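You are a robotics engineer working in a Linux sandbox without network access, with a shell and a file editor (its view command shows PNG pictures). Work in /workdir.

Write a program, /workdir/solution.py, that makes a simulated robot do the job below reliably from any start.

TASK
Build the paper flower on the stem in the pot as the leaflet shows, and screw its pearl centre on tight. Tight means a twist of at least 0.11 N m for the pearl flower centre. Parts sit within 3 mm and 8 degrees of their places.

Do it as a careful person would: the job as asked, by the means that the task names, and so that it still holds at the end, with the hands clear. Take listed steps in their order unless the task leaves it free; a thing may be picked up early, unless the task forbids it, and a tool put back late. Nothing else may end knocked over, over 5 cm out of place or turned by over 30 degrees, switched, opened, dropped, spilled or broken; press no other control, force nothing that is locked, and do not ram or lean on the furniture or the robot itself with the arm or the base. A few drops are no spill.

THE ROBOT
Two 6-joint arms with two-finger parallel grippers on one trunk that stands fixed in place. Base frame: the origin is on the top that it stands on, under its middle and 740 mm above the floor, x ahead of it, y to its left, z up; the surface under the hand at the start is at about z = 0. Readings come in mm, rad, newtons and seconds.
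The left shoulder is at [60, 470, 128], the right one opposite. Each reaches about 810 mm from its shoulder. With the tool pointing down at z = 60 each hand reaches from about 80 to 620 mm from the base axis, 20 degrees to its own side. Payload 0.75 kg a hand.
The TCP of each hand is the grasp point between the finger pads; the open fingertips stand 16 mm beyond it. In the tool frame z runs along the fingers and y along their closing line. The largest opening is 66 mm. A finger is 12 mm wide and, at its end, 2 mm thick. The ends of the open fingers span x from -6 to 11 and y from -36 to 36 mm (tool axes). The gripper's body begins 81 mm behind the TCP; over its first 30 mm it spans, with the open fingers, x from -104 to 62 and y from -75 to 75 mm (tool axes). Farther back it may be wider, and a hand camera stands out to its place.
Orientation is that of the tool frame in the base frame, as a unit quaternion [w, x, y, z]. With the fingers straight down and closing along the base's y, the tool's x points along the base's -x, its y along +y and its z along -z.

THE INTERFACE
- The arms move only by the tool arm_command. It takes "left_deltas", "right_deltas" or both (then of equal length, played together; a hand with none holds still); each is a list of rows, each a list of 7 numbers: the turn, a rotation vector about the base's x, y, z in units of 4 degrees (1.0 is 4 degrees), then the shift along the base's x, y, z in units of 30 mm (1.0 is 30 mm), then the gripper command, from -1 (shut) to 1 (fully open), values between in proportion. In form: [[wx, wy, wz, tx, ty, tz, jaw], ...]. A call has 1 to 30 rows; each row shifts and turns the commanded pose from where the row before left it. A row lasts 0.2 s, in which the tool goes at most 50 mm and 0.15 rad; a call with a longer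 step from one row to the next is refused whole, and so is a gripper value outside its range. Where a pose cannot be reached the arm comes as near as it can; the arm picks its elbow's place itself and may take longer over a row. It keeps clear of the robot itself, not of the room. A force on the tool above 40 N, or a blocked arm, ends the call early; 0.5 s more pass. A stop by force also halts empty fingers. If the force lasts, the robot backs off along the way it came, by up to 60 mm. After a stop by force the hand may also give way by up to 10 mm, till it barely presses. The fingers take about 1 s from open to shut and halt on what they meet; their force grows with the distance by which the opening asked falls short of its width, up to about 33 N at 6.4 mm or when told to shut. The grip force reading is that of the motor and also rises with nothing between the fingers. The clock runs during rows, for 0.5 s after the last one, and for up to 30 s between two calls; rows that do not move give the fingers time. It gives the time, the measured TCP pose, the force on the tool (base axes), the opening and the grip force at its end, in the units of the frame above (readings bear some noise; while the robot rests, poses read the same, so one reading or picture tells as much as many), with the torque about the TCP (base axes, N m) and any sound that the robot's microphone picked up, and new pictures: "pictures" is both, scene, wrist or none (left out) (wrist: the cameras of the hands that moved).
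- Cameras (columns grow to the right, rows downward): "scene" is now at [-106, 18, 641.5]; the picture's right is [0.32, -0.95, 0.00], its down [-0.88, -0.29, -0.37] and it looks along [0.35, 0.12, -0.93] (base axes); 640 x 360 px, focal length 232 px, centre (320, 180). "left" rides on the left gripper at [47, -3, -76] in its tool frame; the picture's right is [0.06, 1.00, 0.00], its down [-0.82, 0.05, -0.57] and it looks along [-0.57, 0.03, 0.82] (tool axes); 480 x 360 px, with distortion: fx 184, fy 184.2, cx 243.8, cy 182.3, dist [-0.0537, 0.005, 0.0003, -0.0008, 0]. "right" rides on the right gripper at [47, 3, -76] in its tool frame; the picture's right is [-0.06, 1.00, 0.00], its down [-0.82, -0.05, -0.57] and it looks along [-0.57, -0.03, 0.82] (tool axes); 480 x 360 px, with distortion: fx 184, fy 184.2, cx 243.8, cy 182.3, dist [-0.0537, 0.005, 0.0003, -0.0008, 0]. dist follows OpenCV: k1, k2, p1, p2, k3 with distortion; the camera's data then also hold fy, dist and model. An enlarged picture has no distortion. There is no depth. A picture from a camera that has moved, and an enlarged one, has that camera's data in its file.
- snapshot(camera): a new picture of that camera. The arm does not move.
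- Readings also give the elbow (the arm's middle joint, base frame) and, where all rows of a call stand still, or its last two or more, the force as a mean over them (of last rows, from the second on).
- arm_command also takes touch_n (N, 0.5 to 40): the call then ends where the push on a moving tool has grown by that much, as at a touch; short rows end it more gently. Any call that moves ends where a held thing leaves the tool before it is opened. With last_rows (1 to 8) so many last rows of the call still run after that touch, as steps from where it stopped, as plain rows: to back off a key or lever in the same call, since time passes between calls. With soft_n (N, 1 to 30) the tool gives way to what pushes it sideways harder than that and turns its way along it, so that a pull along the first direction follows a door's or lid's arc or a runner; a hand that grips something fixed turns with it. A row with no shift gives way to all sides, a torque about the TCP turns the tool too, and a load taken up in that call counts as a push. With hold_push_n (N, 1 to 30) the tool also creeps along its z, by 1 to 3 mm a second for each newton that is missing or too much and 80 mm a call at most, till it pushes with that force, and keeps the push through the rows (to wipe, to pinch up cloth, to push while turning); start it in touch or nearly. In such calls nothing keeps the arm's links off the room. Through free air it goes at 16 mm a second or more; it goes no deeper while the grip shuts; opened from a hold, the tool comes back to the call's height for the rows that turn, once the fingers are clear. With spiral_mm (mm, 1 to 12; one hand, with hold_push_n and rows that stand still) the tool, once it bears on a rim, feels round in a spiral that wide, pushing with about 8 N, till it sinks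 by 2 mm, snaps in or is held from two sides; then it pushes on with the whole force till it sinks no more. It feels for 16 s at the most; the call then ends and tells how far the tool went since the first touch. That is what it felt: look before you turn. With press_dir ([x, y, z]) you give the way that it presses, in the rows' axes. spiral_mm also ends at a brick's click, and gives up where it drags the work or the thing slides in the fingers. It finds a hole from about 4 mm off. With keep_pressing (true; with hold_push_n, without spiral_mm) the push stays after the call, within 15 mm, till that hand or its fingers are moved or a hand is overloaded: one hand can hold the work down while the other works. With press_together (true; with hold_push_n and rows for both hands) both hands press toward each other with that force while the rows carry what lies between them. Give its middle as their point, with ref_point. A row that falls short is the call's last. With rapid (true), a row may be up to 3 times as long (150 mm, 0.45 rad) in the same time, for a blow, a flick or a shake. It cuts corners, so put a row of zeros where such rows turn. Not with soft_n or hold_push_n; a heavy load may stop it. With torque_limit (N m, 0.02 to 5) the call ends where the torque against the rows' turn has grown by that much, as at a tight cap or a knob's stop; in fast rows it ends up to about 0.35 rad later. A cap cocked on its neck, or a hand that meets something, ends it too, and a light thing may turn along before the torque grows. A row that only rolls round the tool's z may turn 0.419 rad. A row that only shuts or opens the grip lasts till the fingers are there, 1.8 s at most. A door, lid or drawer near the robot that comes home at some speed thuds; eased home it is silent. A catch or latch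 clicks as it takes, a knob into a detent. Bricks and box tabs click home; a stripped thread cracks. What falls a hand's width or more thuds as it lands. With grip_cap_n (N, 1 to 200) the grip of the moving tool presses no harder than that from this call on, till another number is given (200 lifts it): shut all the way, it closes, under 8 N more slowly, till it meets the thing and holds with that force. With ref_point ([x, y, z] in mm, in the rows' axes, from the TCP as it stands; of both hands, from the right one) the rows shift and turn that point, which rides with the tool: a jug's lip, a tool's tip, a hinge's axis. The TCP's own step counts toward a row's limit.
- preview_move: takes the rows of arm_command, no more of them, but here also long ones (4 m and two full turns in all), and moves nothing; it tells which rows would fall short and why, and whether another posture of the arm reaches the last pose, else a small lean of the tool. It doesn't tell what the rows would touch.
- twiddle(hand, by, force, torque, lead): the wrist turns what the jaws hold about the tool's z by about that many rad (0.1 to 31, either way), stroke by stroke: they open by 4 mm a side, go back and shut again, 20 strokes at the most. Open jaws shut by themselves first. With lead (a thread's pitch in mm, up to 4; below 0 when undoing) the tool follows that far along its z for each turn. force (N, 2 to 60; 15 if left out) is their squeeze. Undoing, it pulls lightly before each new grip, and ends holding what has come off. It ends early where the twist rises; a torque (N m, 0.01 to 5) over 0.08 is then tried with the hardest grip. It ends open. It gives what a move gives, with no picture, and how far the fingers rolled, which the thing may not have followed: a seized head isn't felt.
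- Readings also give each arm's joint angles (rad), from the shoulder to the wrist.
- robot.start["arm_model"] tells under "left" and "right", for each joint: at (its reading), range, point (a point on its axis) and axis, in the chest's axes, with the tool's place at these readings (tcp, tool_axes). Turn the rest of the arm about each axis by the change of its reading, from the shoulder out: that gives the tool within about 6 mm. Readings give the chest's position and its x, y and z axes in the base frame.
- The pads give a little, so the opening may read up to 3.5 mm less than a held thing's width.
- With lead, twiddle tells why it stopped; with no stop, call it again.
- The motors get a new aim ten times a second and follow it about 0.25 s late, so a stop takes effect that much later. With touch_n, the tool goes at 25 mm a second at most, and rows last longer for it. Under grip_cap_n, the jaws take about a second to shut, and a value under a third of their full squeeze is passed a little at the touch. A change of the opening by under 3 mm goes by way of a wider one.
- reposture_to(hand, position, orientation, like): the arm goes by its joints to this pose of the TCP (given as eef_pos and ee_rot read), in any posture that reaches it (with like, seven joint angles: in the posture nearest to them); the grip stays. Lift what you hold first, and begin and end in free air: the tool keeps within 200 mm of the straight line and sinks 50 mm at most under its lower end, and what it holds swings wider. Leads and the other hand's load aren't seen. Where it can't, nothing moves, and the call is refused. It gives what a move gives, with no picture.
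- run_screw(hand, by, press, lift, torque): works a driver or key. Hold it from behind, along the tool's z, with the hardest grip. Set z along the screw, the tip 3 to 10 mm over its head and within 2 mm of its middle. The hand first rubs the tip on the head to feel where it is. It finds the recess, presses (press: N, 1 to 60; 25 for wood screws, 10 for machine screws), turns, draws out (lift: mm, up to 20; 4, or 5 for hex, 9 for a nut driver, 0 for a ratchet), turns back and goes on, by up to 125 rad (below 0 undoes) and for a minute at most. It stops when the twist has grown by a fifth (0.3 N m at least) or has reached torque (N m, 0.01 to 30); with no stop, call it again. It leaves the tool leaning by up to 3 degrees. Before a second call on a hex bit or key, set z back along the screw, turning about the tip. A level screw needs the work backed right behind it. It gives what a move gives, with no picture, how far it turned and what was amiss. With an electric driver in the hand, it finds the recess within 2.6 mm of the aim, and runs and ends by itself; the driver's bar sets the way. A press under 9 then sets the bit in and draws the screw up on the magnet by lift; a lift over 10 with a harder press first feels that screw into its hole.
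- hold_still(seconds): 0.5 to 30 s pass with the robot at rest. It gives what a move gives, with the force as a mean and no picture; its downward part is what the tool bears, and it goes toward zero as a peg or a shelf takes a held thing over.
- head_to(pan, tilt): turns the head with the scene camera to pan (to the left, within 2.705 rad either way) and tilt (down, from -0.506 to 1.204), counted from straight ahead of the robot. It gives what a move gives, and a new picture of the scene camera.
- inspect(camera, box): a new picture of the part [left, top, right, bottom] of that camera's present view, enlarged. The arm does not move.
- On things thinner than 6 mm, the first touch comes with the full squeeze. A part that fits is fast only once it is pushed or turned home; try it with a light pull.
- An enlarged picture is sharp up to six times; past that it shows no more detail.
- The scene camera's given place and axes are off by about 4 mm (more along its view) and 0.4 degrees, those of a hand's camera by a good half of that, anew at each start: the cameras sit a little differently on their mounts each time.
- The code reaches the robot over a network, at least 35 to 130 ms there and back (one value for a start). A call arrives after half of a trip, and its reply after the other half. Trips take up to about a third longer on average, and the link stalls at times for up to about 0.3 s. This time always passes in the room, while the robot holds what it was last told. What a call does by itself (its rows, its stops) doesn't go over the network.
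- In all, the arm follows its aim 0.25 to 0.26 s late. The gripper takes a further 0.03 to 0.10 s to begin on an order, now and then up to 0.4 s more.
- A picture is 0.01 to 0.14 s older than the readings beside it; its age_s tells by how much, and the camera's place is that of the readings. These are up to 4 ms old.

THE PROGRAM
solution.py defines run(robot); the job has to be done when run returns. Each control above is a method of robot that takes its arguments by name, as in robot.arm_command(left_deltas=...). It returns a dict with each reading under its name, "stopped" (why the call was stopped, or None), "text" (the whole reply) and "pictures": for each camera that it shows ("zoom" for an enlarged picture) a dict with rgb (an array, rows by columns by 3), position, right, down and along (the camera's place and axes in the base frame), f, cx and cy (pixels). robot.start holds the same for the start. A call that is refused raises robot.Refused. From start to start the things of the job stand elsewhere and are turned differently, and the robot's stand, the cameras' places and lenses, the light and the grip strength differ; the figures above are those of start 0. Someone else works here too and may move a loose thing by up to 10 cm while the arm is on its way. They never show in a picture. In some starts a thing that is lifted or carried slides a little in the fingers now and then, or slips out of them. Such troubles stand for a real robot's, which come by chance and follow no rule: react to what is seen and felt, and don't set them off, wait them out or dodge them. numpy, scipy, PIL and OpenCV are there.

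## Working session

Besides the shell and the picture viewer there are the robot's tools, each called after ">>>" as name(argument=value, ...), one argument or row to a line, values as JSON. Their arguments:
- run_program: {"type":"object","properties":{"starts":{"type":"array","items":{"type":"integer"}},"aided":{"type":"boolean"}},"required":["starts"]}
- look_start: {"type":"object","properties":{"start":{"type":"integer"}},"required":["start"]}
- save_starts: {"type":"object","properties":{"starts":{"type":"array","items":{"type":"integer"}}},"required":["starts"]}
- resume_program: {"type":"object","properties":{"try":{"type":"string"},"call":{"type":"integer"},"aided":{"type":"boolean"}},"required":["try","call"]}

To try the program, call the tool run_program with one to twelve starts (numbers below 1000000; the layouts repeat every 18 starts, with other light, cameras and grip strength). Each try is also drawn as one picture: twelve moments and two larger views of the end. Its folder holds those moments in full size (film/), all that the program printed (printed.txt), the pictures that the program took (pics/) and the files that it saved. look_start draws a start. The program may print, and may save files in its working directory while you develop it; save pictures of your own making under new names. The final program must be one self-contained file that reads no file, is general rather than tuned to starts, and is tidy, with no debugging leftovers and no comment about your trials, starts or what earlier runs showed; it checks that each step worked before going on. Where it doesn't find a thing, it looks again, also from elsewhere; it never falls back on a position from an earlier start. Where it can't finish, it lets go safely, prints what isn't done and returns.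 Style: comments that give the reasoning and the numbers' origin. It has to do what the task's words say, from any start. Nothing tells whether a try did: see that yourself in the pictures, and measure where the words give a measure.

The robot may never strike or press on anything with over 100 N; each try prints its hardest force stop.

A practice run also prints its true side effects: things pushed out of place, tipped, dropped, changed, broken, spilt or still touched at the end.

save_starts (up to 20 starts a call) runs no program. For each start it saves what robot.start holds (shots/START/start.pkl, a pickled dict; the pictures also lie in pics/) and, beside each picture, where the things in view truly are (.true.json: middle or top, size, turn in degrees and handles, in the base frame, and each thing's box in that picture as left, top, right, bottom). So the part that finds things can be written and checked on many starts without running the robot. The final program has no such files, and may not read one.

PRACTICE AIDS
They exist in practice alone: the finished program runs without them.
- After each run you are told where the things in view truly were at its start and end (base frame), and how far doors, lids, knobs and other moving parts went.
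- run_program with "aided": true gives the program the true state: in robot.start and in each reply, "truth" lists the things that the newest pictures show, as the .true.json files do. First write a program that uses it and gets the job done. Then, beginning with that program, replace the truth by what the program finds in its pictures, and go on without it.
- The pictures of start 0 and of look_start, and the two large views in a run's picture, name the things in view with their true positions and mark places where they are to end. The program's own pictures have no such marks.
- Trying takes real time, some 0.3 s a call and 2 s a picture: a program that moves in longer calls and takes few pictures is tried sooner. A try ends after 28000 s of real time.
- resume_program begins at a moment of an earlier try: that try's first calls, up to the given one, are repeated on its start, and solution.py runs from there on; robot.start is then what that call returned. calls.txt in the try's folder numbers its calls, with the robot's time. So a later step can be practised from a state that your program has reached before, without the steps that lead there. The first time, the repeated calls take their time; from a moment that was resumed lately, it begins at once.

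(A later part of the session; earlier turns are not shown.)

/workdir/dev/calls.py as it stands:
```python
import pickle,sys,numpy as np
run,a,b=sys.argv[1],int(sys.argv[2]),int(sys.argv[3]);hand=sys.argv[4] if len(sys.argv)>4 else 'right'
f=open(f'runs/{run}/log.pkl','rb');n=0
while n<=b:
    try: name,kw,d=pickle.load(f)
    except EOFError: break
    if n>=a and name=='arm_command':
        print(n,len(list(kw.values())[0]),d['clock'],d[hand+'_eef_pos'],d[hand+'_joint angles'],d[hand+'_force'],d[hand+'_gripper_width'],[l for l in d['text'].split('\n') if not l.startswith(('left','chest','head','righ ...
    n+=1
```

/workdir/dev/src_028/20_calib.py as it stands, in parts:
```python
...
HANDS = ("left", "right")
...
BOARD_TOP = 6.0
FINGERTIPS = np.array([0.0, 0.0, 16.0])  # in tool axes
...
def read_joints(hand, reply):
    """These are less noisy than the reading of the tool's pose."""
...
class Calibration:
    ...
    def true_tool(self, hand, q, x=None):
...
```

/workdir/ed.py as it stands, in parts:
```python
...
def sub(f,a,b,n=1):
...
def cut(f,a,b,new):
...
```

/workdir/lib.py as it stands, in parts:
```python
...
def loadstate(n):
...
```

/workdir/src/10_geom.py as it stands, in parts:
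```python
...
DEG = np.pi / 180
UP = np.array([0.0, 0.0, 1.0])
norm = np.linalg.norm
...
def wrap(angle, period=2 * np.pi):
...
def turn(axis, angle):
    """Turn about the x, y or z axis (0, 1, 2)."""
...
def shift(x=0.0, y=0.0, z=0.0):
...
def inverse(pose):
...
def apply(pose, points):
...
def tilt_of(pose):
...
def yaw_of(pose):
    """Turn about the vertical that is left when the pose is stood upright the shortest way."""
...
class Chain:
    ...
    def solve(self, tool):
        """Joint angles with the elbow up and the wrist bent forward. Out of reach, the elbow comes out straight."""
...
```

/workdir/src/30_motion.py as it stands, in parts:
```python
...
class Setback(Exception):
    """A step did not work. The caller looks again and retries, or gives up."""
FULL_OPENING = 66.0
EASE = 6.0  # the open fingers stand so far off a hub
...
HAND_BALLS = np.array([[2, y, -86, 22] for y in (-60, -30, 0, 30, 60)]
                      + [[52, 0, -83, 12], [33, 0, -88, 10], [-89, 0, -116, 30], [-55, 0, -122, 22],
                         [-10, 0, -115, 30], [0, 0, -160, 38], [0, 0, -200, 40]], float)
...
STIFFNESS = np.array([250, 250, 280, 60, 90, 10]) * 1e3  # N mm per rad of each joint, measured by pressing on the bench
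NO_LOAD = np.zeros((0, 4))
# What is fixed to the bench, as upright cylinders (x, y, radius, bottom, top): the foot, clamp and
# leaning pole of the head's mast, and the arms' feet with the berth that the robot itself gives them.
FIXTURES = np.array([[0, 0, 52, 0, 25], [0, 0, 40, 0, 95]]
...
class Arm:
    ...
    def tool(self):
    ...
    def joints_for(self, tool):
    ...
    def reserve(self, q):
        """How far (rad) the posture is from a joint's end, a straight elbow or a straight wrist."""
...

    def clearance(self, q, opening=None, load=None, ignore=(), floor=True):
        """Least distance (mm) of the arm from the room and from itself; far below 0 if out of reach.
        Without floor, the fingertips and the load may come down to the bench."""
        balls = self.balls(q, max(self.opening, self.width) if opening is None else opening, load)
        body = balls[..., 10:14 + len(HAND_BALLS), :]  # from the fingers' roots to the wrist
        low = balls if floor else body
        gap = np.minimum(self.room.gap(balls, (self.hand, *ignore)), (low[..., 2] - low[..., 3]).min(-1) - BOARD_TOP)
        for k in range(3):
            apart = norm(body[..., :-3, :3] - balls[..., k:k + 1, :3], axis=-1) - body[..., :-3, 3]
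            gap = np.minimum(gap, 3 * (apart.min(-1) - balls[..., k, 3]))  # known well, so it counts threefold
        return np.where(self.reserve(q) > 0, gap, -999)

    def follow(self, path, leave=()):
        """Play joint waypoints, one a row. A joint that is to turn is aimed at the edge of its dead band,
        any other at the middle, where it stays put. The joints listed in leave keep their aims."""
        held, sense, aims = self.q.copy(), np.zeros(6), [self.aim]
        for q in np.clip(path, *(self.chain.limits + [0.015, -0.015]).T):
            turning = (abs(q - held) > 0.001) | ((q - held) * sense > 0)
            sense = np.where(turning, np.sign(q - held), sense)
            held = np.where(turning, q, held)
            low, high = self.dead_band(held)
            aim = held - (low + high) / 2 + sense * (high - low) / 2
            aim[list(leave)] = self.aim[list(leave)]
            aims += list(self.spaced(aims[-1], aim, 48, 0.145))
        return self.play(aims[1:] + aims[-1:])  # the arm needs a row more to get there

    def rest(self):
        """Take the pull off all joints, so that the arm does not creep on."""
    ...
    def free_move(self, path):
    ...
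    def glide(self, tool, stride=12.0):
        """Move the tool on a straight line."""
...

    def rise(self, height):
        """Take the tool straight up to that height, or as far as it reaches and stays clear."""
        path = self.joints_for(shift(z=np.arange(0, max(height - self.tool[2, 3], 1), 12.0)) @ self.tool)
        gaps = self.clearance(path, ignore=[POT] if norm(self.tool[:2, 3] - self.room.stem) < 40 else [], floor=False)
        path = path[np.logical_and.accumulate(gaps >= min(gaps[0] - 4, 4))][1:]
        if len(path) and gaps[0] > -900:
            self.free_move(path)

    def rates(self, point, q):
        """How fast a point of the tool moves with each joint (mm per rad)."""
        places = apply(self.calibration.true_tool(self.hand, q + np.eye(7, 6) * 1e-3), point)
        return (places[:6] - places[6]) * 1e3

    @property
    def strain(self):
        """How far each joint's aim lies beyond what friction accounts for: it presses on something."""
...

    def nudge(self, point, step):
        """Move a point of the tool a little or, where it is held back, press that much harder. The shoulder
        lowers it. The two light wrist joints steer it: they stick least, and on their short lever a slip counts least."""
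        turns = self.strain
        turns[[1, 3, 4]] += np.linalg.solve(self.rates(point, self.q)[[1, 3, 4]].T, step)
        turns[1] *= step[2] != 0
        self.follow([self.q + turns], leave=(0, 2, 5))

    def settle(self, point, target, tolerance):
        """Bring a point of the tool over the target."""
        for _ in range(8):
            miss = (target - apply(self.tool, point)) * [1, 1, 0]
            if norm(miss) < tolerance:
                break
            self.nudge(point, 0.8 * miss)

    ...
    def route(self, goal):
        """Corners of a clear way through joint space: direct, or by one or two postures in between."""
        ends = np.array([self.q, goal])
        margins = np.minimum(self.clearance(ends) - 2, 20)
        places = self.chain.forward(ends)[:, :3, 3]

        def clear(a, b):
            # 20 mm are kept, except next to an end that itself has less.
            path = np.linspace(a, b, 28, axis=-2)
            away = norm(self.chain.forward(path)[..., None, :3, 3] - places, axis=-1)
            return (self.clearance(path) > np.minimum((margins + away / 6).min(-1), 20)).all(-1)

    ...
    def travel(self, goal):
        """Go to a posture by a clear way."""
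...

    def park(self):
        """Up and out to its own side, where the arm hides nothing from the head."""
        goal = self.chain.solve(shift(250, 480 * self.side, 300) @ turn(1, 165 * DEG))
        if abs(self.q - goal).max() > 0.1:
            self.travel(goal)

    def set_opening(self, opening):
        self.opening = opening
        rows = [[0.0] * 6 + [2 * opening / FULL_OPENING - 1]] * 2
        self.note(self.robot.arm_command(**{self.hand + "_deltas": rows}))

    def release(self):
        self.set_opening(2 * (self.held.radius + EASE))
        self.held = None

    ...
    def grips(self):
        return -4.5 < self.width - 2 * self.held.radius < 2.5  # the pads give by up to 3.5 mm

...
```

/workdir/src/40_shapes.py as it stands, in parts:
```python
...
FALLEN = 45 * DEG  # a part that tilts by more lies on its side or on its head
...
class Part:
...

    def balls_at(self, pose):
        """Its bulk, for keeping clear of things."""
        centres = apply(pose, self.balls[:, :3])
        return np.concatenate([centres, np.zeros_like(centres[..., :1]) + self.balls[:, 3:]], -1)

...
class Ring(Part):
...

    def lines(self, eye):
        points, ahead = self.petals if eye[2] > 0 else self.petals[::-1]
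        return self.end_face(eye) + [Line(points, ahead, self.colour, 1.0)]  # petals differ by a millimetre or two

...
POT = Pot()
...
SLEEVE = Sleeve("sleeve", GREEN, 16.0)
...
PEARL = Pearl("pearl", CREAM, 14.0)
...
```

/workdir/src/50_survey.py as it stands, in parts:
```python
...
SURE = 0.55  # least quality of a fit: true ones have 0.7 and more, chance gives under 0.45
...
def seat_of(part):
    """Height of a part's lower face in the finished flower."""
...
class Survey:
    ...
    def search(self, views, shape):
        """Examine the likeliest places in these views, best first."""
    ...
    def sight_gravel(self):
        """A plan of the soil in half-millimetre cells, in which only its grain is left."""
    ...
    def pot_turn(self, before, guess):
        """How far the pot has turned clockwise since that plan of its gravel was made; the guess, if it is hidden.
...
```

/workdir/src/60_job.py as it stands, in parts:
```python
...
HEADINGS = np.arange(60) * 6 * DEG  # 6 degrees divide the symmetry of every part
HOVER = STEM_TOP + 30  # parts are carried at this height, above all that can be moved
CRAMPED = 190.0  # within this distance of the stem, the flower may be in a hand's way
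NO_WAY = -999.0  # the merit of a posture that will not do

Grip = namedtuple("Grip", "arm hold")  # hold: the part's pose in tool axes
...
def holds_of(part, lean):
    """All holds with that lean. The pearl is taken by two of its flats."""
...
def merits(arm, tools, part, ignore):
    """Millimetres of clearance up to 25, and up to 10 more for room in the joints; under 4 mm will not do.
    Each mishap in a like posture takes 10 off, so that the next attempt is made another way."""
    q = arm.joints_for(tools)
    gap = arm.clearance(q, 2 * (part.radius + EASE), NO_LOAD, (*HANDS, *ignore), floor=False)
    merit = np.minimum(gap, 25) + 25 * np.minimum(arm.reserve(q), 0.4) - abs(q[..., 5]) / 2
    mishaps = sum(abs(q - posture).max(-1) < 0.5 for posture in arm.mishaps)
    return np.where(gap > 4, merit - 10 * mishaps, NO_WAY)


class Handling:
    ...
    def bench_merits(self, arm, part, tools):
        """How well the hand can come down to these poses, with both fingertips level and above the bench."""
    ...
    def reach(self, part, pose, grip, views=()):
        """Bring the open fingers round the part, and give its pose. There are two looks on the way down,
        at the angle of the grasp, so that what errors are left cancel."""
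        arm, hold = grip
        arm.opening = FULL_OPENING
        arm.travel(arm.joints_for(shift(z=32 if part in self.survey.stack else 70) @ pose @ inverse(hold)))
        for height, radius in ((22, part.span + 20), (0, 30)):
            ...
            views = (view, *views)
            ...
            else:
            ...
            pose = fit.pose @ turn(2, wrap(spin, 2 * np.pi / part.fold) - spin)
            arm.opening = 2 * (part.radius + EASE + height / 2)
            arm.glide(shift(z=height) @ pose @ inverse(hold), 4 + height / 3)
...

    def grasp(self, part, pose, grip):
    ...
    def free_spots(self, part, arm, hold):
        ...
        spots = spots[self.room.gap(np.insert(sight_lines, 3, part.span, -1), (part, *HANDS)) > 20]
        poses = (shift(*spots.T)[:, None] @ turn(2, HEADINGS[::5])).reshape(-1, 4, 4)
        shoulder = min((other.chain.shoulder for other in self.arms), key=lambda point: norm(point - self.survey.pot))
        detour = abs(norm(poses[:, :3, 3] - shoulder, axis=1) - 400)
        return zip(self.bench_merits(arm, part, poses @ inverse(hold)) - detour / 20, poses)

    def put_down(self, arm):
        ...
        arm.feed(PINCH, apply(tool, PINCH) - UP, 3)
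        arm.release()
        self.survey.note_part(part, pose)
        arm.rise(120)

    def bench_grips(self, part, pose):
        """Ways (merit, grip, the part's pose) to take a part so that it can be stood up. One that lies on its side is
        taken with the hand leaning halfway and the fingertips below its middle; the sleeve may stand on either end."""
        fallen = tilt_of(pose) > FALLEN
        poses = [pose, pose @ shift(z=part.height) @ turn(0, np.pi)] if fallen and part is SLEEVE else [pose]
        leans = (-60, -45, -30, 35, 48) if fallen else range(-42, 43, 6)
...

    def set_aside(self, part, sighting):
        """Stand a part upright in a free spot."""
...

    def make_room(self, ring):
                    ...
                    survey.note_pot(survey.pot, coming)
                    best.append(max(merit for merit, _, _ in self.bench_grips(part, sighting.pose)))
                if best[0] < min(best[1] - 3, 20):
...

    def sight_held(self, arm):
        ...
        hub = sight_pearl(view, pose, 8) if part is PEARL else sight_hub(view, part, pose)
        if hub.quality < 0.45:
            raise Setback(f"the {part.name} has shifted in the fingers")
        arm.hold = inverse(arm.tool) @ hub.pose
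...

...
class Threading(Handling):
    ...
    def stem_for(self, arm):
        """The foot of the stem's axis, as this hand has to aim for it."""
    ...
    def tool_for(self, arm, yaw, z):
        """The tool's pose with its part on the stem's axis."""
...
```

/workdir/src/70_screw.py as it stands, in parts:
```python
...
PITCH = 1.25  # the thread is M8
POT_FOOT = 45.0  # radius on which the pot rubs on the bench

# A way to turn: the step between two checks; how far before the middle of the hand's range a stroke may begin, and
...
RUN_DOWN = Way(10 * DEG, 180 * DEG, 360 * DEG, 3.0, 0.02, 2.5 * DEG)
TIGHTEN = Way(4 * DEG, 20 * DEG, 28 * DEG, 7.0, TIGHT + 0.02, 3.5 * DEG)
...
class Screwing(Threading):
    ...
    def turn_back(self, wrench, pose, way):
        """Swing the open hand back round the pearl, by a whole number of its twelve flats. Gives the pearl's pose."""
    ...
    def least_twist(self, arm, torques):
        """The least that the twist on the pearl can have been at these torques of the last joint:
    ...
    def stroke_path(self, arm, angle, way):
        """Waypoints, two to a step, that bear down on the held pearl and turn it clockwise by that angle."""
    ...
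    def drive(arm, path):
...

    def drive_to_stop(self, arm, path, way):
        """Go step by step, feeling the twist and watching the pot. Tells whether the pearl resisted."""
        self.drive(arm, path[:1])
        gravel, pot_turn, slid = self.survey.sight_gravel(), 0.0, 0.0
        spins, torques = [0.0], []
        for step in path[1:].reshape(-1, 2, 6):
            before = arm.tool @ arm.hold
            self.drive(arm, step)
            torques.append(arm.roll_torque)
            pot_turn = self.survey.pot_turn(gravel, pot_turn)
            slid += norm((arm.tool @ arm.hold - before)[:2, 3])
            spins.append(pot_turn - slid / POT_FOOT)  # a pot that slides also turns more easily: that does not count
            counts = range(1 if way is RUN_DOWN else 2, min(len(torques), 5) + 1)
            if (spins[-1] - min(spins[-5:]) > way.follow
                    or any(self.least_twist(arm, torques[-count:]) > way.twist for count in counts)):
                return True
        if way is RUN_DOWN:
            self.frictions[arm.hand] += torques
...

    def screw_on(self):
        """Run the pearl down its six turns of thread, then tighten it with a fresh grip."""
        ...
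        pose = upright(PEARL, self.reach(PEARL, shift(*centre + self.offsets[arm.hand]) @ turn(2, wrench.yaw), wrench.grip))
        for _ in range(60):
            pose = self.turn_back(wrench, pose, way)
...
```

```bash
cd /workdir && ./py dev/calls.py 037_start24 446 452 right; cat > /tmp/a.py <<'E'
from lib import *
L,cal=loadstate('37.24')
ch=cal.chains['right']
pot=np.array([383.1,4.8,0])
for k in (448,449,450,451):
    q=read_joints('right',L[k][2]);t=cal.true_tool('right',q)
    b=apply(t,HAND_BALLS[:,:3])-pot
    print(k,t[:3,3]-pot,'tilt',180-tilt_of(t)/DEG,'x axis',t[:3,0],'y',t[:3,1]);
    print('  tips',[np.round([norm((p-pot)[:2]),p[2]],1) for p in apply(t,[[x,y,16] for x in(-2,9) for y in(-15,15)])])
print(np.array(L[449][1]['right_deltas'])[:,:6]*[4,4,4,30,30,30])
print(np.array(L[452][1]['right_deltas'])[:,:6]*[4,4,4,30,30,30])
for k in range(400,457):
    for t in L[k][2].get('truth',[]):
        if t['name'][:4] in('yell','smal','pear'): print(k,t['name'],t['centre'],t['foot_top_z'],t['yaw'],t['tilt'])
E
cp /tmp/a.py a_.py; ./py a_.py
```

```text
446 2 612.6 [378.3, 3.9, 220.2] [0.955, 0.447, 0.0, 1.037, 0.079, 1.199, -0.077] [-1.5, -2.3, 4.6] 26.2 []
447 2 613.6 [378.3, 4.0, 220.2] [0.955, 0.449, 0.0, 1.037, 0.077, 1.199, -0.077] [-1.6, -2.2, 5.6] 26.2 []
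448 2 614.7 [379.4, 6.2, 219.6] [0.956, 0.45, 0.0, 1.037, 0.073, 1.189, -0.073] [0.7, 0.5, 10.8] 26.2 []
449 16 618.5 [375.7, 12.2, 218.3] [1.127, 0.73, 0.0, 0.55, -0.401, 1.642, 1.182] [-5.4, -15.0, -3.8] 26.2 []
450 2 619.5 [375.8, 12.3, 218.4] [1.127, 0.738, 0.0, 0.532, -0.403, 1.653, 1.183] [4.6, 8.1, 3.3] 26.2 []
451 2 620.7 [375.5, 12.9, 218.4] [1.127, 0.738, 0.0, 0.532, -0.401, 1.649, 1.185] [5.7, 12.7, 5.1] 39.2 []
452 23 625.9 [250.8, -478.6, 299.2] [-0.061, -0.695, 0.0, 1.941, 0.016, 1.63, -0.054] [4.4, 1.0, 5.9] 39.2 []
448 [ -2.08  -4.28 213.21] tilt 25.107508004001573 x axis [-0.46 -0.78 -0.42] y [-0.86  0.5   0.02]
  tips [array([ 15.5, 199.2]), array([ 15.4, 199.9]), array([ 16.1, 194.6]), array([ 16.3, 195.2])]
449 [ -5.83   1.59 213.3 ] tilt 25.36439295051386 x axis [-0.9   0.11 -0.43] y [0.11 0.99 0.02]
  tips [array([ 14. , 199.3]), array([ 16.5, 200.1]), array([ 15.4, 194.6]), array([ 17.9, 195.4])]
450 [ -5.5    1.65 214.25] tilt 25.398815047521595 x axis [-0.9   0.11 -0.43] y [0.11 0.99 0.02]
  tips [array([ 14. , 200.3]), array([ 16.6, 201. ]), array([ 15.2, 195.6]), array([ 17.9, 196.3])]
451 [ -5.44   2.54 214.26] tilt 25.40202683442081 x axis [-0.9   0.11 -0.43] y [0.11 0.99 0.03]
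  tips [array([ 13. , 200.2]), array([ 17.5, 201.1]), array([ 14.4, 195.5]), array([ 18.8, 196.4])]
[[ -0.18   0.21   0.08  -1.7   -1.81   1.12]
 [  2.36  -1.48  -4.7   -2.81  -1.27  24.04]
 [  0.2    0.33  -4.62  -0.49   0.32  -0.03]
 [ -1.43   1.28  -4.66   2.35   4.71 -17.59]
 [  0.09   0.19  -4.66  -0.46   0.42  -0.03]
 [  0.08   0.19  -4.66  -0.42   0.44  -0.05]
 [  0.08   0.19  -4.66  -0.38   0.45  -0.06]
 [  0.07   0.19  -4.66  -0.33   0.46  -0.07]
 [  0.07   0.19  -4.67  -0.28   0.46  -0.08]
 [  0.06   0.18  -4.67  -0.22   0.46  -0.09]
 [  0.06   0.18  -4.67  -0.16   0.45  -0.1 ]
 [  0.05   0.17  -4.68  -0.11   0.44  -0.1 ]
 [  0.05   0.17  -4.68  -0.04   0.42  -0.1 ]
 [  0.05   0.16  -4.68   0.02   0.39  -0.1 ]
 [  0.04   0.15  -4.68   0.08   0.35  -0.1 ]
 [  0.    -0.     0.     0.     0.     0.  ]]
[[ -0.01   0.55  -0.06  16.53 -29.53  23.89]
 [ -0.67   0.6    0.29  14.62 -27.25  12.86]
 [ -0.8    0.76   0.22  11.59 -28.92  11.71]
 [ -0.72   0.77   0.23   8.98 -29.52  10.77]
 [ -0.64   0.76   0.25   6.35 -29.84   9.8 ]
 [ -0.56   0.75   0.27   3.74 -29.89   8.79]
 [ -0.48   0.74   0.28   1.17 -29.67   7.74]
 [ -0.41   0.72   0.3   -1.33 -29.19   6.67]
 [ -0.34   0.69   0.31  -3.73 -28.46   5.57]
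 [ -0.27   0.66   0.32  -6.   -27.5    4.45]
 [ -0.21   0.62   0.33  -8.13 -26.32   3.31]
 [ -0.15   0.57   0.34 -10.08 -24.95   2.16]
 [ -0.09   0.52   0.35 -11.84 -23.41   1.01]
 [ -0.04   0.47   0.36 -13.39 -21.71  -0.15]
 [  0.     0.41   0.36 -14.72 -19.9   -1.31]
 [  0.04   0.35   0.37 -15.82 -17.98  -2.47]
 [  0.07   0.29   0.37 -16.67 -16.    -3.61]
 [  0.09   0.22   0.38 -17.28 -13.99  -4.74]
 [  0.11   0.15   0.38 -17.65 -11.96  -5.85]
 [  0.12   0.08   0.38 -17.77  -9.95  -6.94]
 [  0.13   0.01   0.38 -17.66  -7.98  -8.  ]
 [  0.12  -0.06   0.38 -17.31  -6.1   -9.04]
 [ -0.    -0.     0.     0.     0.     0.  ]]
400 small white petal ring [385.0, 6.0, 170.0] [163.0, 177.0] -61.0 0
400 yellow stamen ring [384.0, 9.0, 181.0] [175.0, 187.0] 120.0 0
400 pearl flower centre [448.0, -281.0, 18.0] [6.0, 31.0] -73.0 0
401 small white petal ring [385.0, 6.0, 170.0] [163.0, 177.0] -61.0 0
401 yellow stamen ring [384.0, 9.0, 181.0] [175.0, 187.0] 120.0 0
401 pearl flower centre [448.0, -281.0, 18.0] [6.0, 31.0] -73.0 0
402 small white petal ring [385.0, 6.0, 170.0] [163.0, 177.0] -61.0 0
402 yellow stamen ring [384.0, 9.0, 181.0] [175.0, 187.0] 120.0 0
402 pearl flower centre [448.0, -281.0, 18.0] [6.0, 31.0] -73.0 0
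403 small white petal ring [385.0, 6.0, 170.0] [163.0, 177.0] -61.0 0
403 yellow stamen ring [384.0, 9.0, 181.0] [175.0, 187.0] 120.0 0
403 pearl flower centre [448.0, -281.0, 18.0] [6.0, 31.0] -73.0 0
404 small white petal ring [385.0, 6.0, 170.0] [163.0, 177.0] -61.0 0
404 yellow stamen ring [384.0, 9.0, 181.0] [175.0, 187.0] 120.0 0
404 pearl flower centre [448.0, -281.0, 18.0] [6.0, 31.0] -73.0 0
405 small white petal ring [385.0, 6.0, 170.0] [163.0, 177.0] -61.0 0
405 yellow stamen ring [384.0, 9.0, 181.0] [175.0, 187.0] 120.0 0
405 pearl flower centre [448.0, -281.0, 18.0] [6.0, 31.0] -73.0 0
406 small white petal ring [385.0, 6.0, 170.0] [163.0, 177.0] -61.0 0
406 yellow stamen ring [384.0, 9.0, 181.0] [175.0, 187.0] 120.0 0
406 pearl flower centre [448.0, -281.0, 18.0] [6.0, 31.0] -73.0 0
407 small white petal ring [385.0, 6.0, 170.0] [163.0, 177.0] -61.0 0
407 yellow stamen ring [384.0, 9.0, 181.0] [175.0, 187.0] 120.0 0
407 pearl flower centre [448.0, -281.0, 18.0] [6.0, 31.0] -73.0 0
408 small white petal ring [385.0, 6.0, 170.0] [163.0, 177.0] -61.0 0
408 yellow stamen ring [384.0, 9.0, 181.0] [175.0, 187.0] 120.0 0
408 pearl flower centre [448.0, -281.0, 18.0] [6.0, 31.0] -73.0 0
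409 small white petal ring [385.0, 6.0, 170.0] [163.0, 177.0] -61.0 0
409 yellow stamen ring [384.0, 9.0, 181.0] [175.0, 187.0] 120.0 0
409 pearl flower centre [448.0, -281.0, 18.0] [6.0, 31.0] -73.0 0
410 small white petal ring [385.0, 6.0, 170.0] [163.0, 177.0] -61.0 0
410 yellow stamen ring [384.0, 9.0, 181.0] [175.0, 187.0] 120.0 0
410 pearl flower centre [448.0, -281.0, 18.0] [6.0, 31.0] -73.0 0
411 small white petal ring [385.0, 6.0, 170.0] [163.0, 177.0] -61.0 0
411 yellow stamen ring [384.0, 9.0, 181.0] [175.0, 187.0] 120.0 0
411 pearl flower centre [448.0, -281.0, 18.0] [6.0, 31.0] -73.0 0
412 small white petal ring [385.0, 6.0, 170.0] [163.0, 177.0] -61.0 0
412 yellow stamen ring [384.0, 9.0, 181.0] [175.0, 187.0] 120.0 0
412 pearl flower centre [448.0, -281.0, 18.0] [6.0, 31.0] -73.0 0
413 small white petal ring [385.0, 6.0, 170.0] [163.0, 177.0] -61.0 0
413 yellow stamen ring [384.0, 9.0, 181.0] [175.0, 187.0] 120.0 0
413 pearl flower centre [448.0, -281.0, 18.0] [6.0, 31.0] -73.0 0
414 small white petal ring [385.0, 6.0, 170.0] [163.0, 177.0] -61.0 0
414 yellow stamen ring [384.0, 9.0, 181.0] [175.0, 187.0] 120.0 0
414 pearl flower centre [448.0, -281.0, 18.0] [6.0, 31.0] -73.0 0
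415 small white petal ring [385.0, 6.0, 170.0] [163.0, 177.0] -61.0 0
415 yellow stamen ring [384.0, 9.0, 181.0] [175.0, 187.0] 120.0 0
415 pearl flower centre [448.0, -279.0, 19.0] [6.0, 31.0] -72.0 0
416 small white petal ring [385.0, 6.0, 170.0] [163.0, 177.0] -61.0 0
416 yellow stamen ring [384.0, 9.0, 181.0] [175.0, 187.0] 120.0 0
416 pearl flower centre [450.0, -281.0, 209.0] [196.0, 221.0] -72.0 0
417 small white petal ring [385.0, 6.0, 170.0] [163.0, 177.0] -61.0 0
417 yellow stamen ring [384.0, 9.0, 181.0] [175.0, 187.0] 120.0 0
417 pearl flower centre [384.0, 12.0, 247.0] [234.0, 260.0] -171.0 1
418 small white petal ring [385.0, 6.0, 170.0] [163.0, 177.0] -61.0 0
418 yellow stamen ring [384.0, 9.0, 181.0] [175.0, 187.0] 120.0 0
418 pearl flower centre [408.0, -8.0, 240.0] [227.0, 253.0] -174.0 1
419 small white petal ring [385.0, 6.0, 170.0] [163.0, 177.0] -61.0 0
419 yellow stamen ring [384.0, 9.0, 181.0] [175.0, 187.0] 120.0 0
419 pearl flower centre [408.0, -8.0, 240.0] [227.0, 253.0] -174.0 1
420 small white petal ring [385.0, 6.0, 170.0] [163.0, 177.0] -61.0 0
420 yellow stamen ring [384.0, 9.0, 181.0] [175.0, 187.0] 120.0 0
420 pearl flower centre [408.0, -8.0, 240.0] [227.0, 253.0] -174.0 1
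421 small white petal ring [385.0, 6.0, 170.0] [163.0, 177.0] -61.0 0
421 yellow stamen ring [384.0, 9.0, 181.0] [175.0, 187.0] 120.0 0
421 pearl flower centre [359.0, 26.0, 245.0] [233.0, 258.0] -168.0 1
422 small white petal ring [385.0, 6.0, 170.0] [163.0, 177.0] -61.0 0
422 yellow stamen ring [384.0, 9.0, 181.0] [175.0, 187.0] 120.0 0
422 pearl flower centre [358.0, 26.0, 246.0] [233.0, 258.0] -168.0 1
423 small white petal ring [385.0, 6.0, 170.0] [163.0, 177.0] -61.0 0
423 yellow stamen ring [384.0, 9.0, 181.0] [175.0, 187.0] 120.0 0
423 pearl flower centre [358.0, 26.0, 246.0] [233.0, 258.0] -168.0 1
424 small white petal ring [385.0, 6.0, 170.0] [163.0, 177.0] -61.0 0
424 yellow stamen ring [384.0, 9.0, 181.0] [175.0, 187.0] 120.0 0
424 pearl flower centre [358.0, 26.0, 246.0] [233.0, 259.0] -168.0 1
425 small white petal ring [385.0, 6.0, 170.0] [163.0, 177.0] -61.0 0
425 yellow stamen ring [384.0, 9.0, 181.0] [175.0, 187.0] 120.0 0
425 pearl flower centre [358.0, 26.0, 246.0] [233.0, 259.0] -168.0 1
426 small white petal ring [385.0, 6.0, 170.0] [163.0, 177.0] -61.0 0
426 yellow stamen ring [384.0, 9.0, 181.0] [175.0, 187.0] 120.0 0
426 pearl flower centre [383.0, 7.0, 231.0] [218.0, 243.0] -165.0 0
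427 small white petal ring [385.0, 6.0, 170.0] [163.0, 177.0] -61.0 0
427 yellow stamen ring [384.0, 9.0, 181.0] [175.0, 187.0] 120.0 0
427 pearl flower centre [383.0, 7.0, 231.0] [218.0, 243.0] -165.0 1
428 small white petal ring [385.0, 6.0, 170.0] [163.0, 177.0] -61.0 0
428 yellow stamen ring [384.0, 9.0, 181.0] [175.0, 187.0] 120.0 0
428 pearl flower centre [382.0, 7.0, 216.0] [203.0, 228.0] -165.0 1
429 small white petal ring [385.0, 6.0, 170.0] [163.0, 177.0] -61.0 0
429 yellow stamen ring [384.0, 9.0, 181.0] [175.0, 187.0] 120.0 0
429 pearl flower centre [381.0, 7.0, 214.0] [201.0, 226.0] -165.0 1
430 small white petal ring [385.0, 6.0, 170.0] [163.0, 177.0] -61.0 0
430 yellow stamen ring [384.0, 9.0, 181.0] [175.0, 187.0] 120.0 0
430 pearl flower centre [383.0, 7.0, 214.0] [202.0, 227.0] -165.0 1
431 small white petal ring [385.0, 6.0, 170.0] [163.0, 177.0] -61.0 0
431 yellow stamen ring [384.0, 9.0, 181.0] [175.0, 187.0] 120.0 0
431 pearl flower centre [383.0, 9.0, 215.0] [203.0, 228.0] -165.0 0
432 small white petal ring [385.0, 6.0, 170.0] [163.0, 177.0] -61.0 0
432 yellow stamen ring [384.0, 9.0, 181.0] [175.0, 187.0] 120.0 0
432 pearl flower centre [384.0, 8.0, 215.0] [202.0, 228.0] -165.0 1
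433 small white petal ring [385.0, 6.0, 170.0] [163.0, 177.0] -61.0 0
433 yellow stamen ring [384.0, 9.0, 181.0] [175.0, 187.0] 120.0 0
433 pearl flower centre [384.0, 8.0, 215.0] [202.0, 228.0] -165.0 1
434 small white petal ring [385.0, 6.0, 170.0] [163.0, 177.0] -61.0 0
434 yellow stamen ring [384.0, 9.0, 181.0] [175.0, 187.0] 120.0 0
434 pearl flower centre [383.0, 6.0, 214.0] [201.0, 227.0] -165.0 1
435 small white petal ring [385.0, 6.0, 170.0] [163.0, 177.0] -61.0 0
435 yellow stamen ring [384.0, 9.0, 181.0] [175.0, 187.0] 120.0 0
435 pearl flower centre [384.0, 8.0, 216.0] [203.0, 229.0] -165.0 1
436 small white petal ring [385.0, 6.0, 170.0] [163.0, 177.0] -61.0 0
436 yellow stamen ring [384.0, 9.0, 181.0] [175.0, 187.0] 120.0 0
436 pearl flower centre [383.0, 8.0, 216.0] [203.0, 229.0] -165.0 1
437 small white petal ring [385.0, 6.0, 170.0] [163.0, 177.0] -61.0 0
437 yellow stamen ring [384.0, 9.0, 181.0] [175.0, 187.0] 120.0 0
437 pearl flower centre [382.0, 8.0, 214.0] [202.0, 227.0] -165.0 1
438 small white petal ring [385.0, 6.0, 170.0] [163.0, 177.0] -61.0 0
438 yellow stamen ring [384.0, 9.0, 181.0] [175.0, 187.0] 120.0 0
438 pearl flower centre [383.0, 8.0, 210.0] [197.0, 223.0] -165.0 1
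439 small white petal ring [385.0, 6.0, 170.0] [163.0, 177.0] -61.0 0
439 yellow stamen ring [384.0, 9.0, 181.0] [175.0, 187.0] 120.0 0
439 pearl flower centre [384.0, 8.0, 209.0] [196.0, 222.0] -165.0 1
440 small white petal ring [385.0, 6.0, 170.0] [163.0, 178.0] -61.0 0
440 yellow stamen ring [383.0, 9.0, 181.0] [175.0, 187.0] 120.0 0
440 pearl flower centre [383.0, 8.0, 207.0] [194.0, 219.0] -165.0 0
441 small white petal ring [385.0, 6.0, 170.0] [163.0, 177.0] -61.0 0
441 yellow stamen ring [384.0, 9.0, 181.0] [175.0, 187.0] 120.0 0
441 pearl flower centre [384.0, 8.0, 207.0] [194.0, 219.0] -165.0 0
442 small white petal ring [385.0, 6.0, 170.0] [163.0, 177.0] -61.0 0
442 yellow stamen ring [384.0, 9.0, 181.0] [175.0, 187.0] 120.0 0
442 pearl flower centre [384.0, 8.0, 207.0] [194.0, 219.0] -165.0 0
443 small white petal ring [385.0, 6.0, 170.0] [163.0, 177.0] -61.0 0
443 yellow stamen ring [384.0, 9.0, 181.0] [175.0, 187.0] 120.0 0
443 pearl flower centre [384.0, 8.0, 207.0] [194.0, 219.0] -165.0 0
444 small white petal ring [384.0, 6.0, 170.0] [163.0, 178.0] -61.0 0
444 yellow stamen ring [383.0, 8.0, 181.0] [175.0, 187.0] 120.0 0
444 pearl flower centre [383.0, 8.0, 207.0] [194.0, 219.0] -165.0 0
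445 small white petal ring [384.0, 6.0, 170.0] [163.0, 178.0] -61.0 0
445 yellow stamen ring [383.0, 8.0, 181.0] [175.0, 187.0] 120.0 0
445 pearl flower centre [383.0, 8.0, 207.0] [194.0, 219.0] -165.0 0
446 small white petal ring [384.0, 4.0, 170.0] [162.0, 178.0] -61.0 1
446 yellow stamen ring [383.0, 7.0, 181.0] [175.0, 187.0] 120.0 1
446 pearl flower centre [382.0, 6.0, 207.0] [195.0, 220.0] -165.0 1
447 small white petal ring [384.0, 4.0, 170.0] [162.0, 178.0] -61.0 1
447 yellow stamen ring [383.0, 7.0, 181.0] [175.0, 187.0] 120.0 1
447 pearl flower centre [382.0, 6.0, 207.0] [195.0, 220.0] -165.0 1
448 small white petal ring [385.0, 6.0, 170.0] [163.0, 177.0] -61.0 0
448 yellow stamen ring [384.0, 9.0, 181.0] [175.0, 187.0] 120.0 0
448 pearl flower centre [384.0, 8.0, 207.0] [194.0, 219.0] -165.0 0
449 small white petal ring [385.0, 6.0, 170.0] [163.0, 177.0] -61.0 0
449 yellow stamen ring [384.0, 9.0, 181.0] [175.0, 187.0] 120.0 0
449 pearl flower centre [384.0, 8.0, 207.0] [194.0, 219.0] 129.0 0
450 small white petal ring [385.0, 6.0, 170.0] [163.0, 177.0] -61.0 0
450 yellow stamen ring [384.0, 9.0, 181.0] [175.0, 187.0] 120.0 0
450 pearl flower centre [384.0, 8.0, 207.0] [194.0, 219.0] 129.0 0
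451 small white petal ring [385.0, 6.0, 170.0] [163.0, 177.0] -61.0 0
451 yellow stamen ring [384.0, 9.0, 181.0] [175.0, 187.0] 120.0 0
451 pearl flower centre [384.0, 8.0, 207.0] [194.0, 219.0] 129.0 0
452 small white petal ring [384.0, 6.0, 170.0] [163.0, 177.0] -83.0 0
452 yellow stamen ring [384.0, 9.0, 181.0] [175.0, 187.0] 93.0 0
452 pearl flower centre [384.0, 8.0, 206.0] [194.0, 219.0] 119.0 0
453 small white petal ring [384.0, 6.0, 170.0] [163.0, 177.0] -83.0 0
453 yellow stamen ring [384.0, 9.0, 181.0] [175.0, 187.0] 93.0 0
453 pearl flower centre [384.0, 8.0, 206.0] [194.0, 219.0] 119.0 0
454 small white petal ring [384.0, 6.0, 170.0] [163.0, 177.0] -83.0 0
454 yellow stamen ring [384.0, 9.0, 181.0] [175.0, 187.0] 93.0 0
454 pearl flower centre [384.0, 8.0, 206.0] [194.0, 219.0] 119.0 0
455 small white petal ring [384.0, 6.0, 170.0] [163.0, 177.0] -83.0 0
455 yellow stamen ring [384.0, 9.0, 181.0] [175.0, 187.0] 93.0 0
455 pearl flower centre [384.0, 8.0, 206.0] [194.0, 219.0] 119.0 0
456 small white petal ring [384.0, 6.0, 170.0] [163.0, 177.0] -83.0 0
456 yellow stamen ring [384.0, 9.0, 181.0] [175.0, 187.0] 93.0 0
456 pearl flower centre [384.0, 8.0, 206.0] [194.0, 219.0] 119.0 0
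```

```bash
cd /workdir && cat > dev/slips.py <<'E'
import re,glob,sys
import numpy as np
N=0;Q=[]
for d in sorted(glob.glob('runs/0[2-9]*')):
    try: T=open(d+'/trace.txt').read().split('\n')
    except: continue
    g=None
    for l in T:
        m=re.search(r'choose_grip (?:pick )?(.*?) (left|right)',l)
        if m: part=m[1]
        if 'left the tool' in l or 'not in the fingers' in l: print(d,part,l[:140])
        m=re.search(r'\[(\d+) .*(grasp|sight_held) (?:q([\d.]+) )?\[(.*)\] lean (\S+) side (\S+) spin (\S+)',l)
        if m:
            v=np.r_[list(map(float,m[4].split())),float(m[5]),float(m[6])]
            if m[2]=='grasp': g=v;first=1
            elif g is not None:
                N+=first;first=0;dv=v-g
                if d[5:8]>='033':Q.append((float(m[3]),d[5:],part,m[1]))
                if (np.linalg.norm(dv[:3])>3.5 or abs(dv[3])>7) and d[5:8]>='026': print(d,part,m[1],'q',m[3],np.round(dv,1))
                g=v
print(N,sorted(Q)[:14])
E
./py dev/slips.py
```

```text
Traceback (most recent call last):
  File "/workdir/dev/slips.py", line 11, in <module>
    if 'left the tool' in l or 'not in the fingers' in l: print(d,part,l[:140])
                                                                  ^^^^
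NameError: name 'part' is not defined
```

```bash
cd /workdir && sed -i 's/^N=0;/part="";N=0;/' dev/slips.py; ./py dev/slips.py | cut -c1-900; cat > a_.py <<'E'
from lib import *
L,cal=loadstate('37.22');c=cal.chains['left'];print(c.limits,c.crank,c.upper,c.fore,c.hand)
for k in range(345,358):
    t=cal.true_tool('left',read_joints('left',L[k][2])) if 'left_joint angles' in L[k][2] else None
    for x in L[k][2].get('truth',[]):
        if x['name'][:4]=='yell' and t is not None: print(k,apply(inverse(t),np.array(x['centre'])),x['tilt'],x['foot_top_z'])
E
./py a_.py
```

```text
runs/020_start1  [60 648s] roll stopped in row 23 (right hand): the held thing left the tool; the commanded pose is now the measured one q6 0.740 lag 6.5 Tz 
runs/029_start2 pearl [89 591s] SETBACK the pearl is not in the fingers
runs/029_start2 pearl [188 708s] SETBACK the pearl is not in the fingers
runs/029_start2 pearl [327 892s] SETBACK the pearl is not in the fingers
runs/029_start2 pearl [378 956s] SETBACK the pearl is not in the fingers
runs/029_start2 pearl [420 1008s] SETBACK the pearl is not in the fingers
runs/030_start2 pearl [569 1180s] SETBACK the pearl is not in the fingers
runs/031_start9 sleeve 123 q 0.91 [-3.1 -0.8  2.8  1.3  0.1]
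runs/033_start13 stamen ring 444 q 0.79 [-1.9 -0.7  3.  -0.4  1.7]
runs/033_start13 pearl [526 724s] SETBACK the pearl is not in the fingers
runs/033_start13 pearl [560 769s] SETBACK the pearl is not in the fingers
runs/033_start13 pearl [605 824s] SETBACK the pearl is not in the fingers
runs/033_start13 pearl [637 865s] SETBACK the pearl is not in the fingers
runs/033_start13 pearl [672 910s] SETBACK the pearl is not in the fingers
runs/033_start13 pearl [705 953s] SETBACK the pearl is not in the fingers
runs/033_start8 leaf pair 75 q 0.90 [-0.9  0.9  3.8 -1.1 -0.1]
runs/033_start8 pearl [468 668s] SETBACK the right arm was stopped: stopped in row 14 (right hand): the held thing left the tool; the commanded pose is now the me
runs/035_start29 white ring 323 q 0.76 [-1.2  1.   5.6 -1.6 -1.7]
runs/035_start30 sleeve 121 q 0.90 [-2.   0.5  4.2  0.2  0.3]
runs/035_start31 white ring 371 q 0.83 [-3.6  0.   6.   1.1 -1.1]
runs/035_start33 sleeve 217 q 0.45 [  7.2   4.3   4.  -10.8  -4.5]
runs/035_start33 sleeve 269 q 0.46 [  4.9  -1.9   6.3 -10.6   1.4]
runs/036_start20 sleeve 116 q 0.92 [-1.5  1.3  3.   0.8  0. ]
runs/036_start29 calyx 180 q 0.90 [-4.7  0.7  0.   0.5 -0.5]
runs/036_start33 stamen ring 383 q 0.69 [  1.6  -2.    2.5 -13.7   5.7]
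runs/036_start35 calyx 197 q 0.79 [-1.5 -1.2  6.5 -0.6  0.5]
runs/036_start35 pearl 448 q 0.94 [ 0.2 -0.9  3.5  0.4 -0.3]
runs/037_start18 pearl 399 q 0.97 [ 0.9 -0.2  3.9 -3.2 -0.6]
runs/037_start22 pink ring 258 q 0.75 [-3.2 -0.6  6.2 -1.1  0.1]
runs/037_start22 stamen ring 350 q 0.50 [-6.7  1.1  4.2  0.9 -4.7]
runs/037_start22 stamen ring [356 474s] SETBACK the left arm was stopped: stopped in row 19 (left hand): the held thing left the tool; the commanded pose is now the meas
runs/037_start28 stamen ring 354 q 0.90 [-3.6 -0.3  1.9 -0.5 -0.5]
runs/037_start38 stamen ring 373 q 0.87 [-3.3  0.1 -2.4 -1.1 -0.5]
162 [(0.45, '035_start33', 'sleeve', '217'), (0.46, '035_start33', 'sleeve', '269'), (0.46, '035_start33', 'sleeve', '273'), (0.5, '037_start22', 'stamen ring', '350'), (0.66, '036_start33', 'purple ring', '243'), (0.69, '036_start33', 'stamen ring', '383'), (0.75, '037_start22', 'pink ring', '258'), (0.75, '037_start22', 'pink ring', '263'), (0.75, '037_start22', 'pink ring', '265'), (0.76, '035_start29', 'white ring', '323'), (0.76, '035_start31', 'stamen ring', '419'), (0.76, '036_start25', 'stamen ring', '418'), (0.76, '036_start25', 'stamen ring', '422'), (0.76, '036_start33', 'stamen ring', '387')]
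[[-3.05  3.05]
 [-1.82  1.22]
 [ 0.03  3.11]
 [-3.05  3.05]
 [-1.83  2.2 ]
 [-3.05  3.05]] 0.1958843668067038 305.8904052107552 300.00503329110995 199.71684956457727
345 [10.45  4.74 14.98] 1 [6.0, 19.0]
346 [10.54  5.67 15.44] 2 [6.0, 19.0]
347 [11.2   5.86 16.27] 2 [199.0, 212.0]
348 [ 0.4   7.96 14.23] 19 [218.0, 248.0]
349 [ 0.19  8.33 14.22] 19 [218.0, 248.0]
351 [ 0.65  9.   12.83] 20 [203.0, 233.0]
352 [-0.55  8.71 13.04] 20 [203.0, 234.0]
353 [ 0.27  8.81 12.15] 20 [204.0, 234.0]
355 [ 0.77  8.19 12.94] 20 [239.0, 269.0]
356 [ 83.56  41.77 298.42] 180 [6.0, 18.0]
357 [ 87.92  45.05 299.27] 180 [6.0, 18.0]
```

```bash
cd /workdir && cat > e_.py <<'E'
from ed import *
f='src/30_motion.py'
cut(f,"    def clearance(self","    def follow(",'''    def gap(self, q, opening=None, load=None, ignore=(), floor=True):
        """Least distance (mm) of the arm from the room and from itself.
        Without floor, the fingertips and the load may come down to the bench."""
        balls = self.balls(q, max(self.opening, self.width) if opening is None else opening, load)
        body = balls[..., 10:14 + len(HAND_BALLS), :]  # from the fingers' roots to the wrist
        low = balls if floor else body
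        gap = np.minimum(self.room.gap(balls, (self.hand, *ignore)), (low[..., 2] - low[..., 3]).min(-1) - BOARD_TOP)
        for k in range(3):
            apart = norm(body[..., :-3, :3] - balls[..., k:k + 1, :3], axis=-1) - body[..., :-3, 3]
            gap = np.minimum(gap, 3 * (apart.min(-1) - balls[..., k, 3]))  # known well, so it counts threefold
        return gap

    def clearance(self, q, *conditions):
        """The same, but far below 0 for a posture that is out of reach."""
        return np.where(self.reserve(q) > 0, self.gap(q, *conditions), NO_WAY)

''')
sub(f,"NO_LOAD = np.zeros((0, 4))\n","NO_LOAD = np.zeros((0, 4))\nNO_WAY = -999.0  # the clearance, or the merit, of a posture that will not do\n")
sub('src/60_job.py',"NO_WAY = -999.0  # the merit of a posture that will not do\n","")
sub('src/60_job.py',"(*HANDS, *ignore), floor=False)","(*HANDS, *ignore), False)")
cut(f,"    def rise(self","    def rates(",'''    def rise(self, height):
        """Take the fingertips straight up till the tool is at that height, or as far as it stays clear.
        Where the arm is too short for that, the hand tips back as the shoulder lifts it."""
        path = [self.q]
        for _ in range(int((height - self.tool[2, 3]) / 12)):
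            q = self.joints_for(shift(z=12) @ self.calibration.true_tool(self.hand, path[-1]))
            reaches = self.reserve(q) > min(self.reserve(path[-1]), 0)
            path.append(q if reaches else path[-1] + self.steer(FINGERTIPS, path[-1], UP * 12))
        over_stem = norm(self.tool[:2, 3] - self.room.stem) < 40
        gaps = self.gap(np.array(path), ignore=[POT] * int(over_stem), floor=False)
        path = np.array(path)[np.logical_and.accumulate(gaps >= min(gaps[0] - 4, 4))]
        if len(path) > 1:
            self.free_move(path[1:])

''')
cut(f,"    def nudge(self","    def settle(",'''    def steer(self, point, q, step):
        """Turns of the joints that move a point of the tool by that step. The shoulder sets its height. The two
        light wrist joints steer it: they stick least, and on their short lever a slip counts least."""
        turns = np.zeros(6)
        turns[[1, 3, 4]] = np.linalg.solve(self.rates(point, q)[[1, 3, 4]].T, step)
        return turns

    def nudge(self, point, step):
        """Move a point of the tool a little or, where it is held back, press that much harder."""
        turns = self.strain + self.steer(point, self.q, step)
        turns[1] *= step[2] != 0
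        self.follow([self.q + turns], leave=(0, 2, 5))

''')
sub(f,"np.minimum(self.clearance(ends) - 2, 20)","np.minimum(self.gap(ends) - 2, 20)")
sub(f,"(self.clearance(path) > np.minimum(","(self.gap(path) > np.minimum(")
cut(f,"    def park(self","    def set_opening(",'''    def park(self):
        """Up and out to its own side, where the arm hides nothing from the head. A load stays over the bench."""
        goal = self.chain.solve(shift(250, (300 if self.held else 480) * self.side, 300) @ turn(1, 165 * DEG))
        if abs(self.q - goal).max() > 0.1:
            self.travel(goal)

''')
sub(f,"self.set_opening(2 * (self.held.radius + EASE))","self.set_opening(self.held.breadth(self.hold) + 2 * EASE)")
sub(f,"self.width - 2 * self.held.radius < 2.5","self.width - self.held.breadth(self.hold) < 2.5")

f='src/40_shapes.py'
sub(f,'''    def balls_at(self, pose):''','''    def breadth(self, hold):
        """Its width between the fingers."""
        return 2 * self.radius

    def balls_at(self, pose):''')
sub(f,'''    def lines(self, eye):
        points, ahead = self.petals''','''    def breadth(self, hold):
        return 2 * (self.span if hold[2, 2] > 0.5 else self.radius)  # upside down, its petals cover the hub

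    def lines(self, eye):
        points, ahead = self.petals''')

f='src/60_job.py'
sub(f,"arm.opening = 2 * (part.radius + EASE + height / 2)","arm.opening = min(part.breadth(hold) + 2 * EASE + height, FULL_OPENING)")
sub(f,'''        poses = (shift(*spots.T)[:, None] @ turn(2, HEADINGS[::5])).reshape(-1, 4, 4)
''','''        poses = (shift(*spots.T)[:, None] @ turn(2, HEADINGS[::5])).reshape(-1, 4, 4)
        if hold[2, 2] > 0.5:  # Taken upside down, it can only be turned past its edge, and left to topple from there.
            poses = poses @ shift(z=part.span + 9) @ turn(1, 115 * DEG) @ shift(*-apply(hold, part.middle)) @ hold
''')
cut(f,"        fallen = tilt_of(pose) > FALLEN\n        poses","    def set_aside",'''        fallen, upturned = tilt_of(pose) > FALLEN, tilt_of(pose) > np.pi - FALLEN
        poses = [pose, pose @ shift(z=part.height) @ turn(0, np.pi)] if fallen and part is SLEEVE else [pose]
        leans = (-132, -135, -138) if upturned else (-60, -45, -30, 35, 48) if fallen else range(-42, 43, 6)
        for arm, lean, either in itertools.product(self.arms, leans, poses):
            holds = shift(z=2 * upturned - 5 * fallen) @ holds_of(part, lean * DEG)
            if part.breadth(holds[0]) < FULL_OPENING - EASE:
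                merit = self.bench_merits(arm, part, either @ inverse(holds))
                yield merit.max(), Grip(arm, holds[merit.argmax()]), either

''')
sub(f,"best.append(max(merit for merit, _, _ in self.bench_grips(part, sighting.pose)))","best.append(max((way[0] for way in self.bench_grips(part, sighting.pose)), default=NO_WAY))")
sub(f,'''        if hub.quality < 0.45:
            raise''','''        if hub.quality < SURE:
            arm.rise(HOVER + 30)
            self.put_down(arm)  # before it falls
            raise''')
sub(f,'''        arm.release()
        arm.glide(self.tool_for(arm, yaw, HOVER))
''','''        arm.release()
''')

f='src/70_screw.py'
sub(f,"POT_FOOT = 45.0  # radius on which the pot rubs on the bench\n","")
cut(f,"    def drive_to_stop","    def screw_on",'''    def drive_to_stop(self, arm, path, way):
        """Go step by step, feeling the twist and watching the pot. Tells at which step the pearl resisted, or 0."""
        self.drive(arm, path[:1])
        gravel, pot_turns, torques = self.survey.sight_gravel(), [0.0], []
        for step in path[1:].reshape(-1, 2, 6):
            self.drive(arm, step)
            torques.append(arm.roll_torque)
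            pot_turns.append(self.survey.pot_turn(gravel, pot_turns[-1]))
            counts = range(1 if way is RUN_DOWN else 2, min(len(torques), 5) + 1)
            if (pot_turns[-1] - min(pot_turns[-5:]) > way.follow
                    or any(self.least_twist(arm, torques[-count:]) > way.twist for count in counts)):
                return len(torques)
        if way is RUN_DOWN:
            self.frictions[arm.hand] += torques
        return 0

''')
cut(f,"        for _ in range(60):",None,'''        stops = [0, 0]
        for _ in range(60):
            pose = self.turn_back(wrench, pose, way)
            self.grasp(PEARL, pose, wrench.grip)
            angle = min(wrench.swing + wrap(yaw_of(pose) - wrench.yaw), way.longest)
            path = self.stroke_path(arm, angle, way)
            gap = pose[2, 3] - self.stem_for(arm)[2] - seat_of(PEARL)
            if way is RUN_DOWN and gap - PITCH * angle / (2 * np.pi) > 1.5:  # the camera errs by a millimetre at most
                self.drive(arm, path)
            else:
                stops.append(self.drive_to_stop(arm, path, way))
            pose = pose @ turn(2, yaw_of(arm.tool @ arm.hold) - yaw_of(pose))
            if way is TIGHTEN:
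                arm.rest()  # or the open fingers would sink onto the stamens
            arm.release()
            # Leaning pads may ride over the corners before either sign is sure. Then the pearl resists again at once.
            if way is TIGHTEN and (stops[-1] or stops[-2] == 1 and stops[-4]):
                return
            way = TIGHTEN if stops[-1] else RUN_DOWN
        raise Setback("the pearl does not get tight")
''')
E
./py e_.py; cat dev/res.py; cat > a_.py <<'E'
from lib import *
L,cal=loadstate('37.22')
q=np.array([1,.4,1.2,.3,1.4,.5]);t=cal.true_tool('left',q)
for k in range(15): q=cal.joints_for('left',shift(z=12)@cal.true_tool('left',q))
print(cal.true_tool('left',q)-t)
E
./py a_.py; sed -n '355,362p' runs/037_start22/calls.txt | cut -c1-100
```

```text
def run(robot):
    robot=_R[0]=Rec(robot,2500);job=restore(robot,STATE)
    job.survey.take_stock()
    for part in PARTS[min(len(job.survey.stack),7):UPTO]: job.persist(job.put_on,part)
[[  0.     0.     0.   -12.61]
 [  0.    -0.    -0.    19.31]
 [ -0.    -0.     0.   159.98]
 [  0.     0.     0.     0.  ]]
355 469.8 s arm_command
356 474.1 s arm_command
357 475.0 s arm_command
358 476.4 s arm_command
359 477.9 s arm_command
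360 477.9 s inspect
361 478.2 s inspect
362 478.4 s inspect
```

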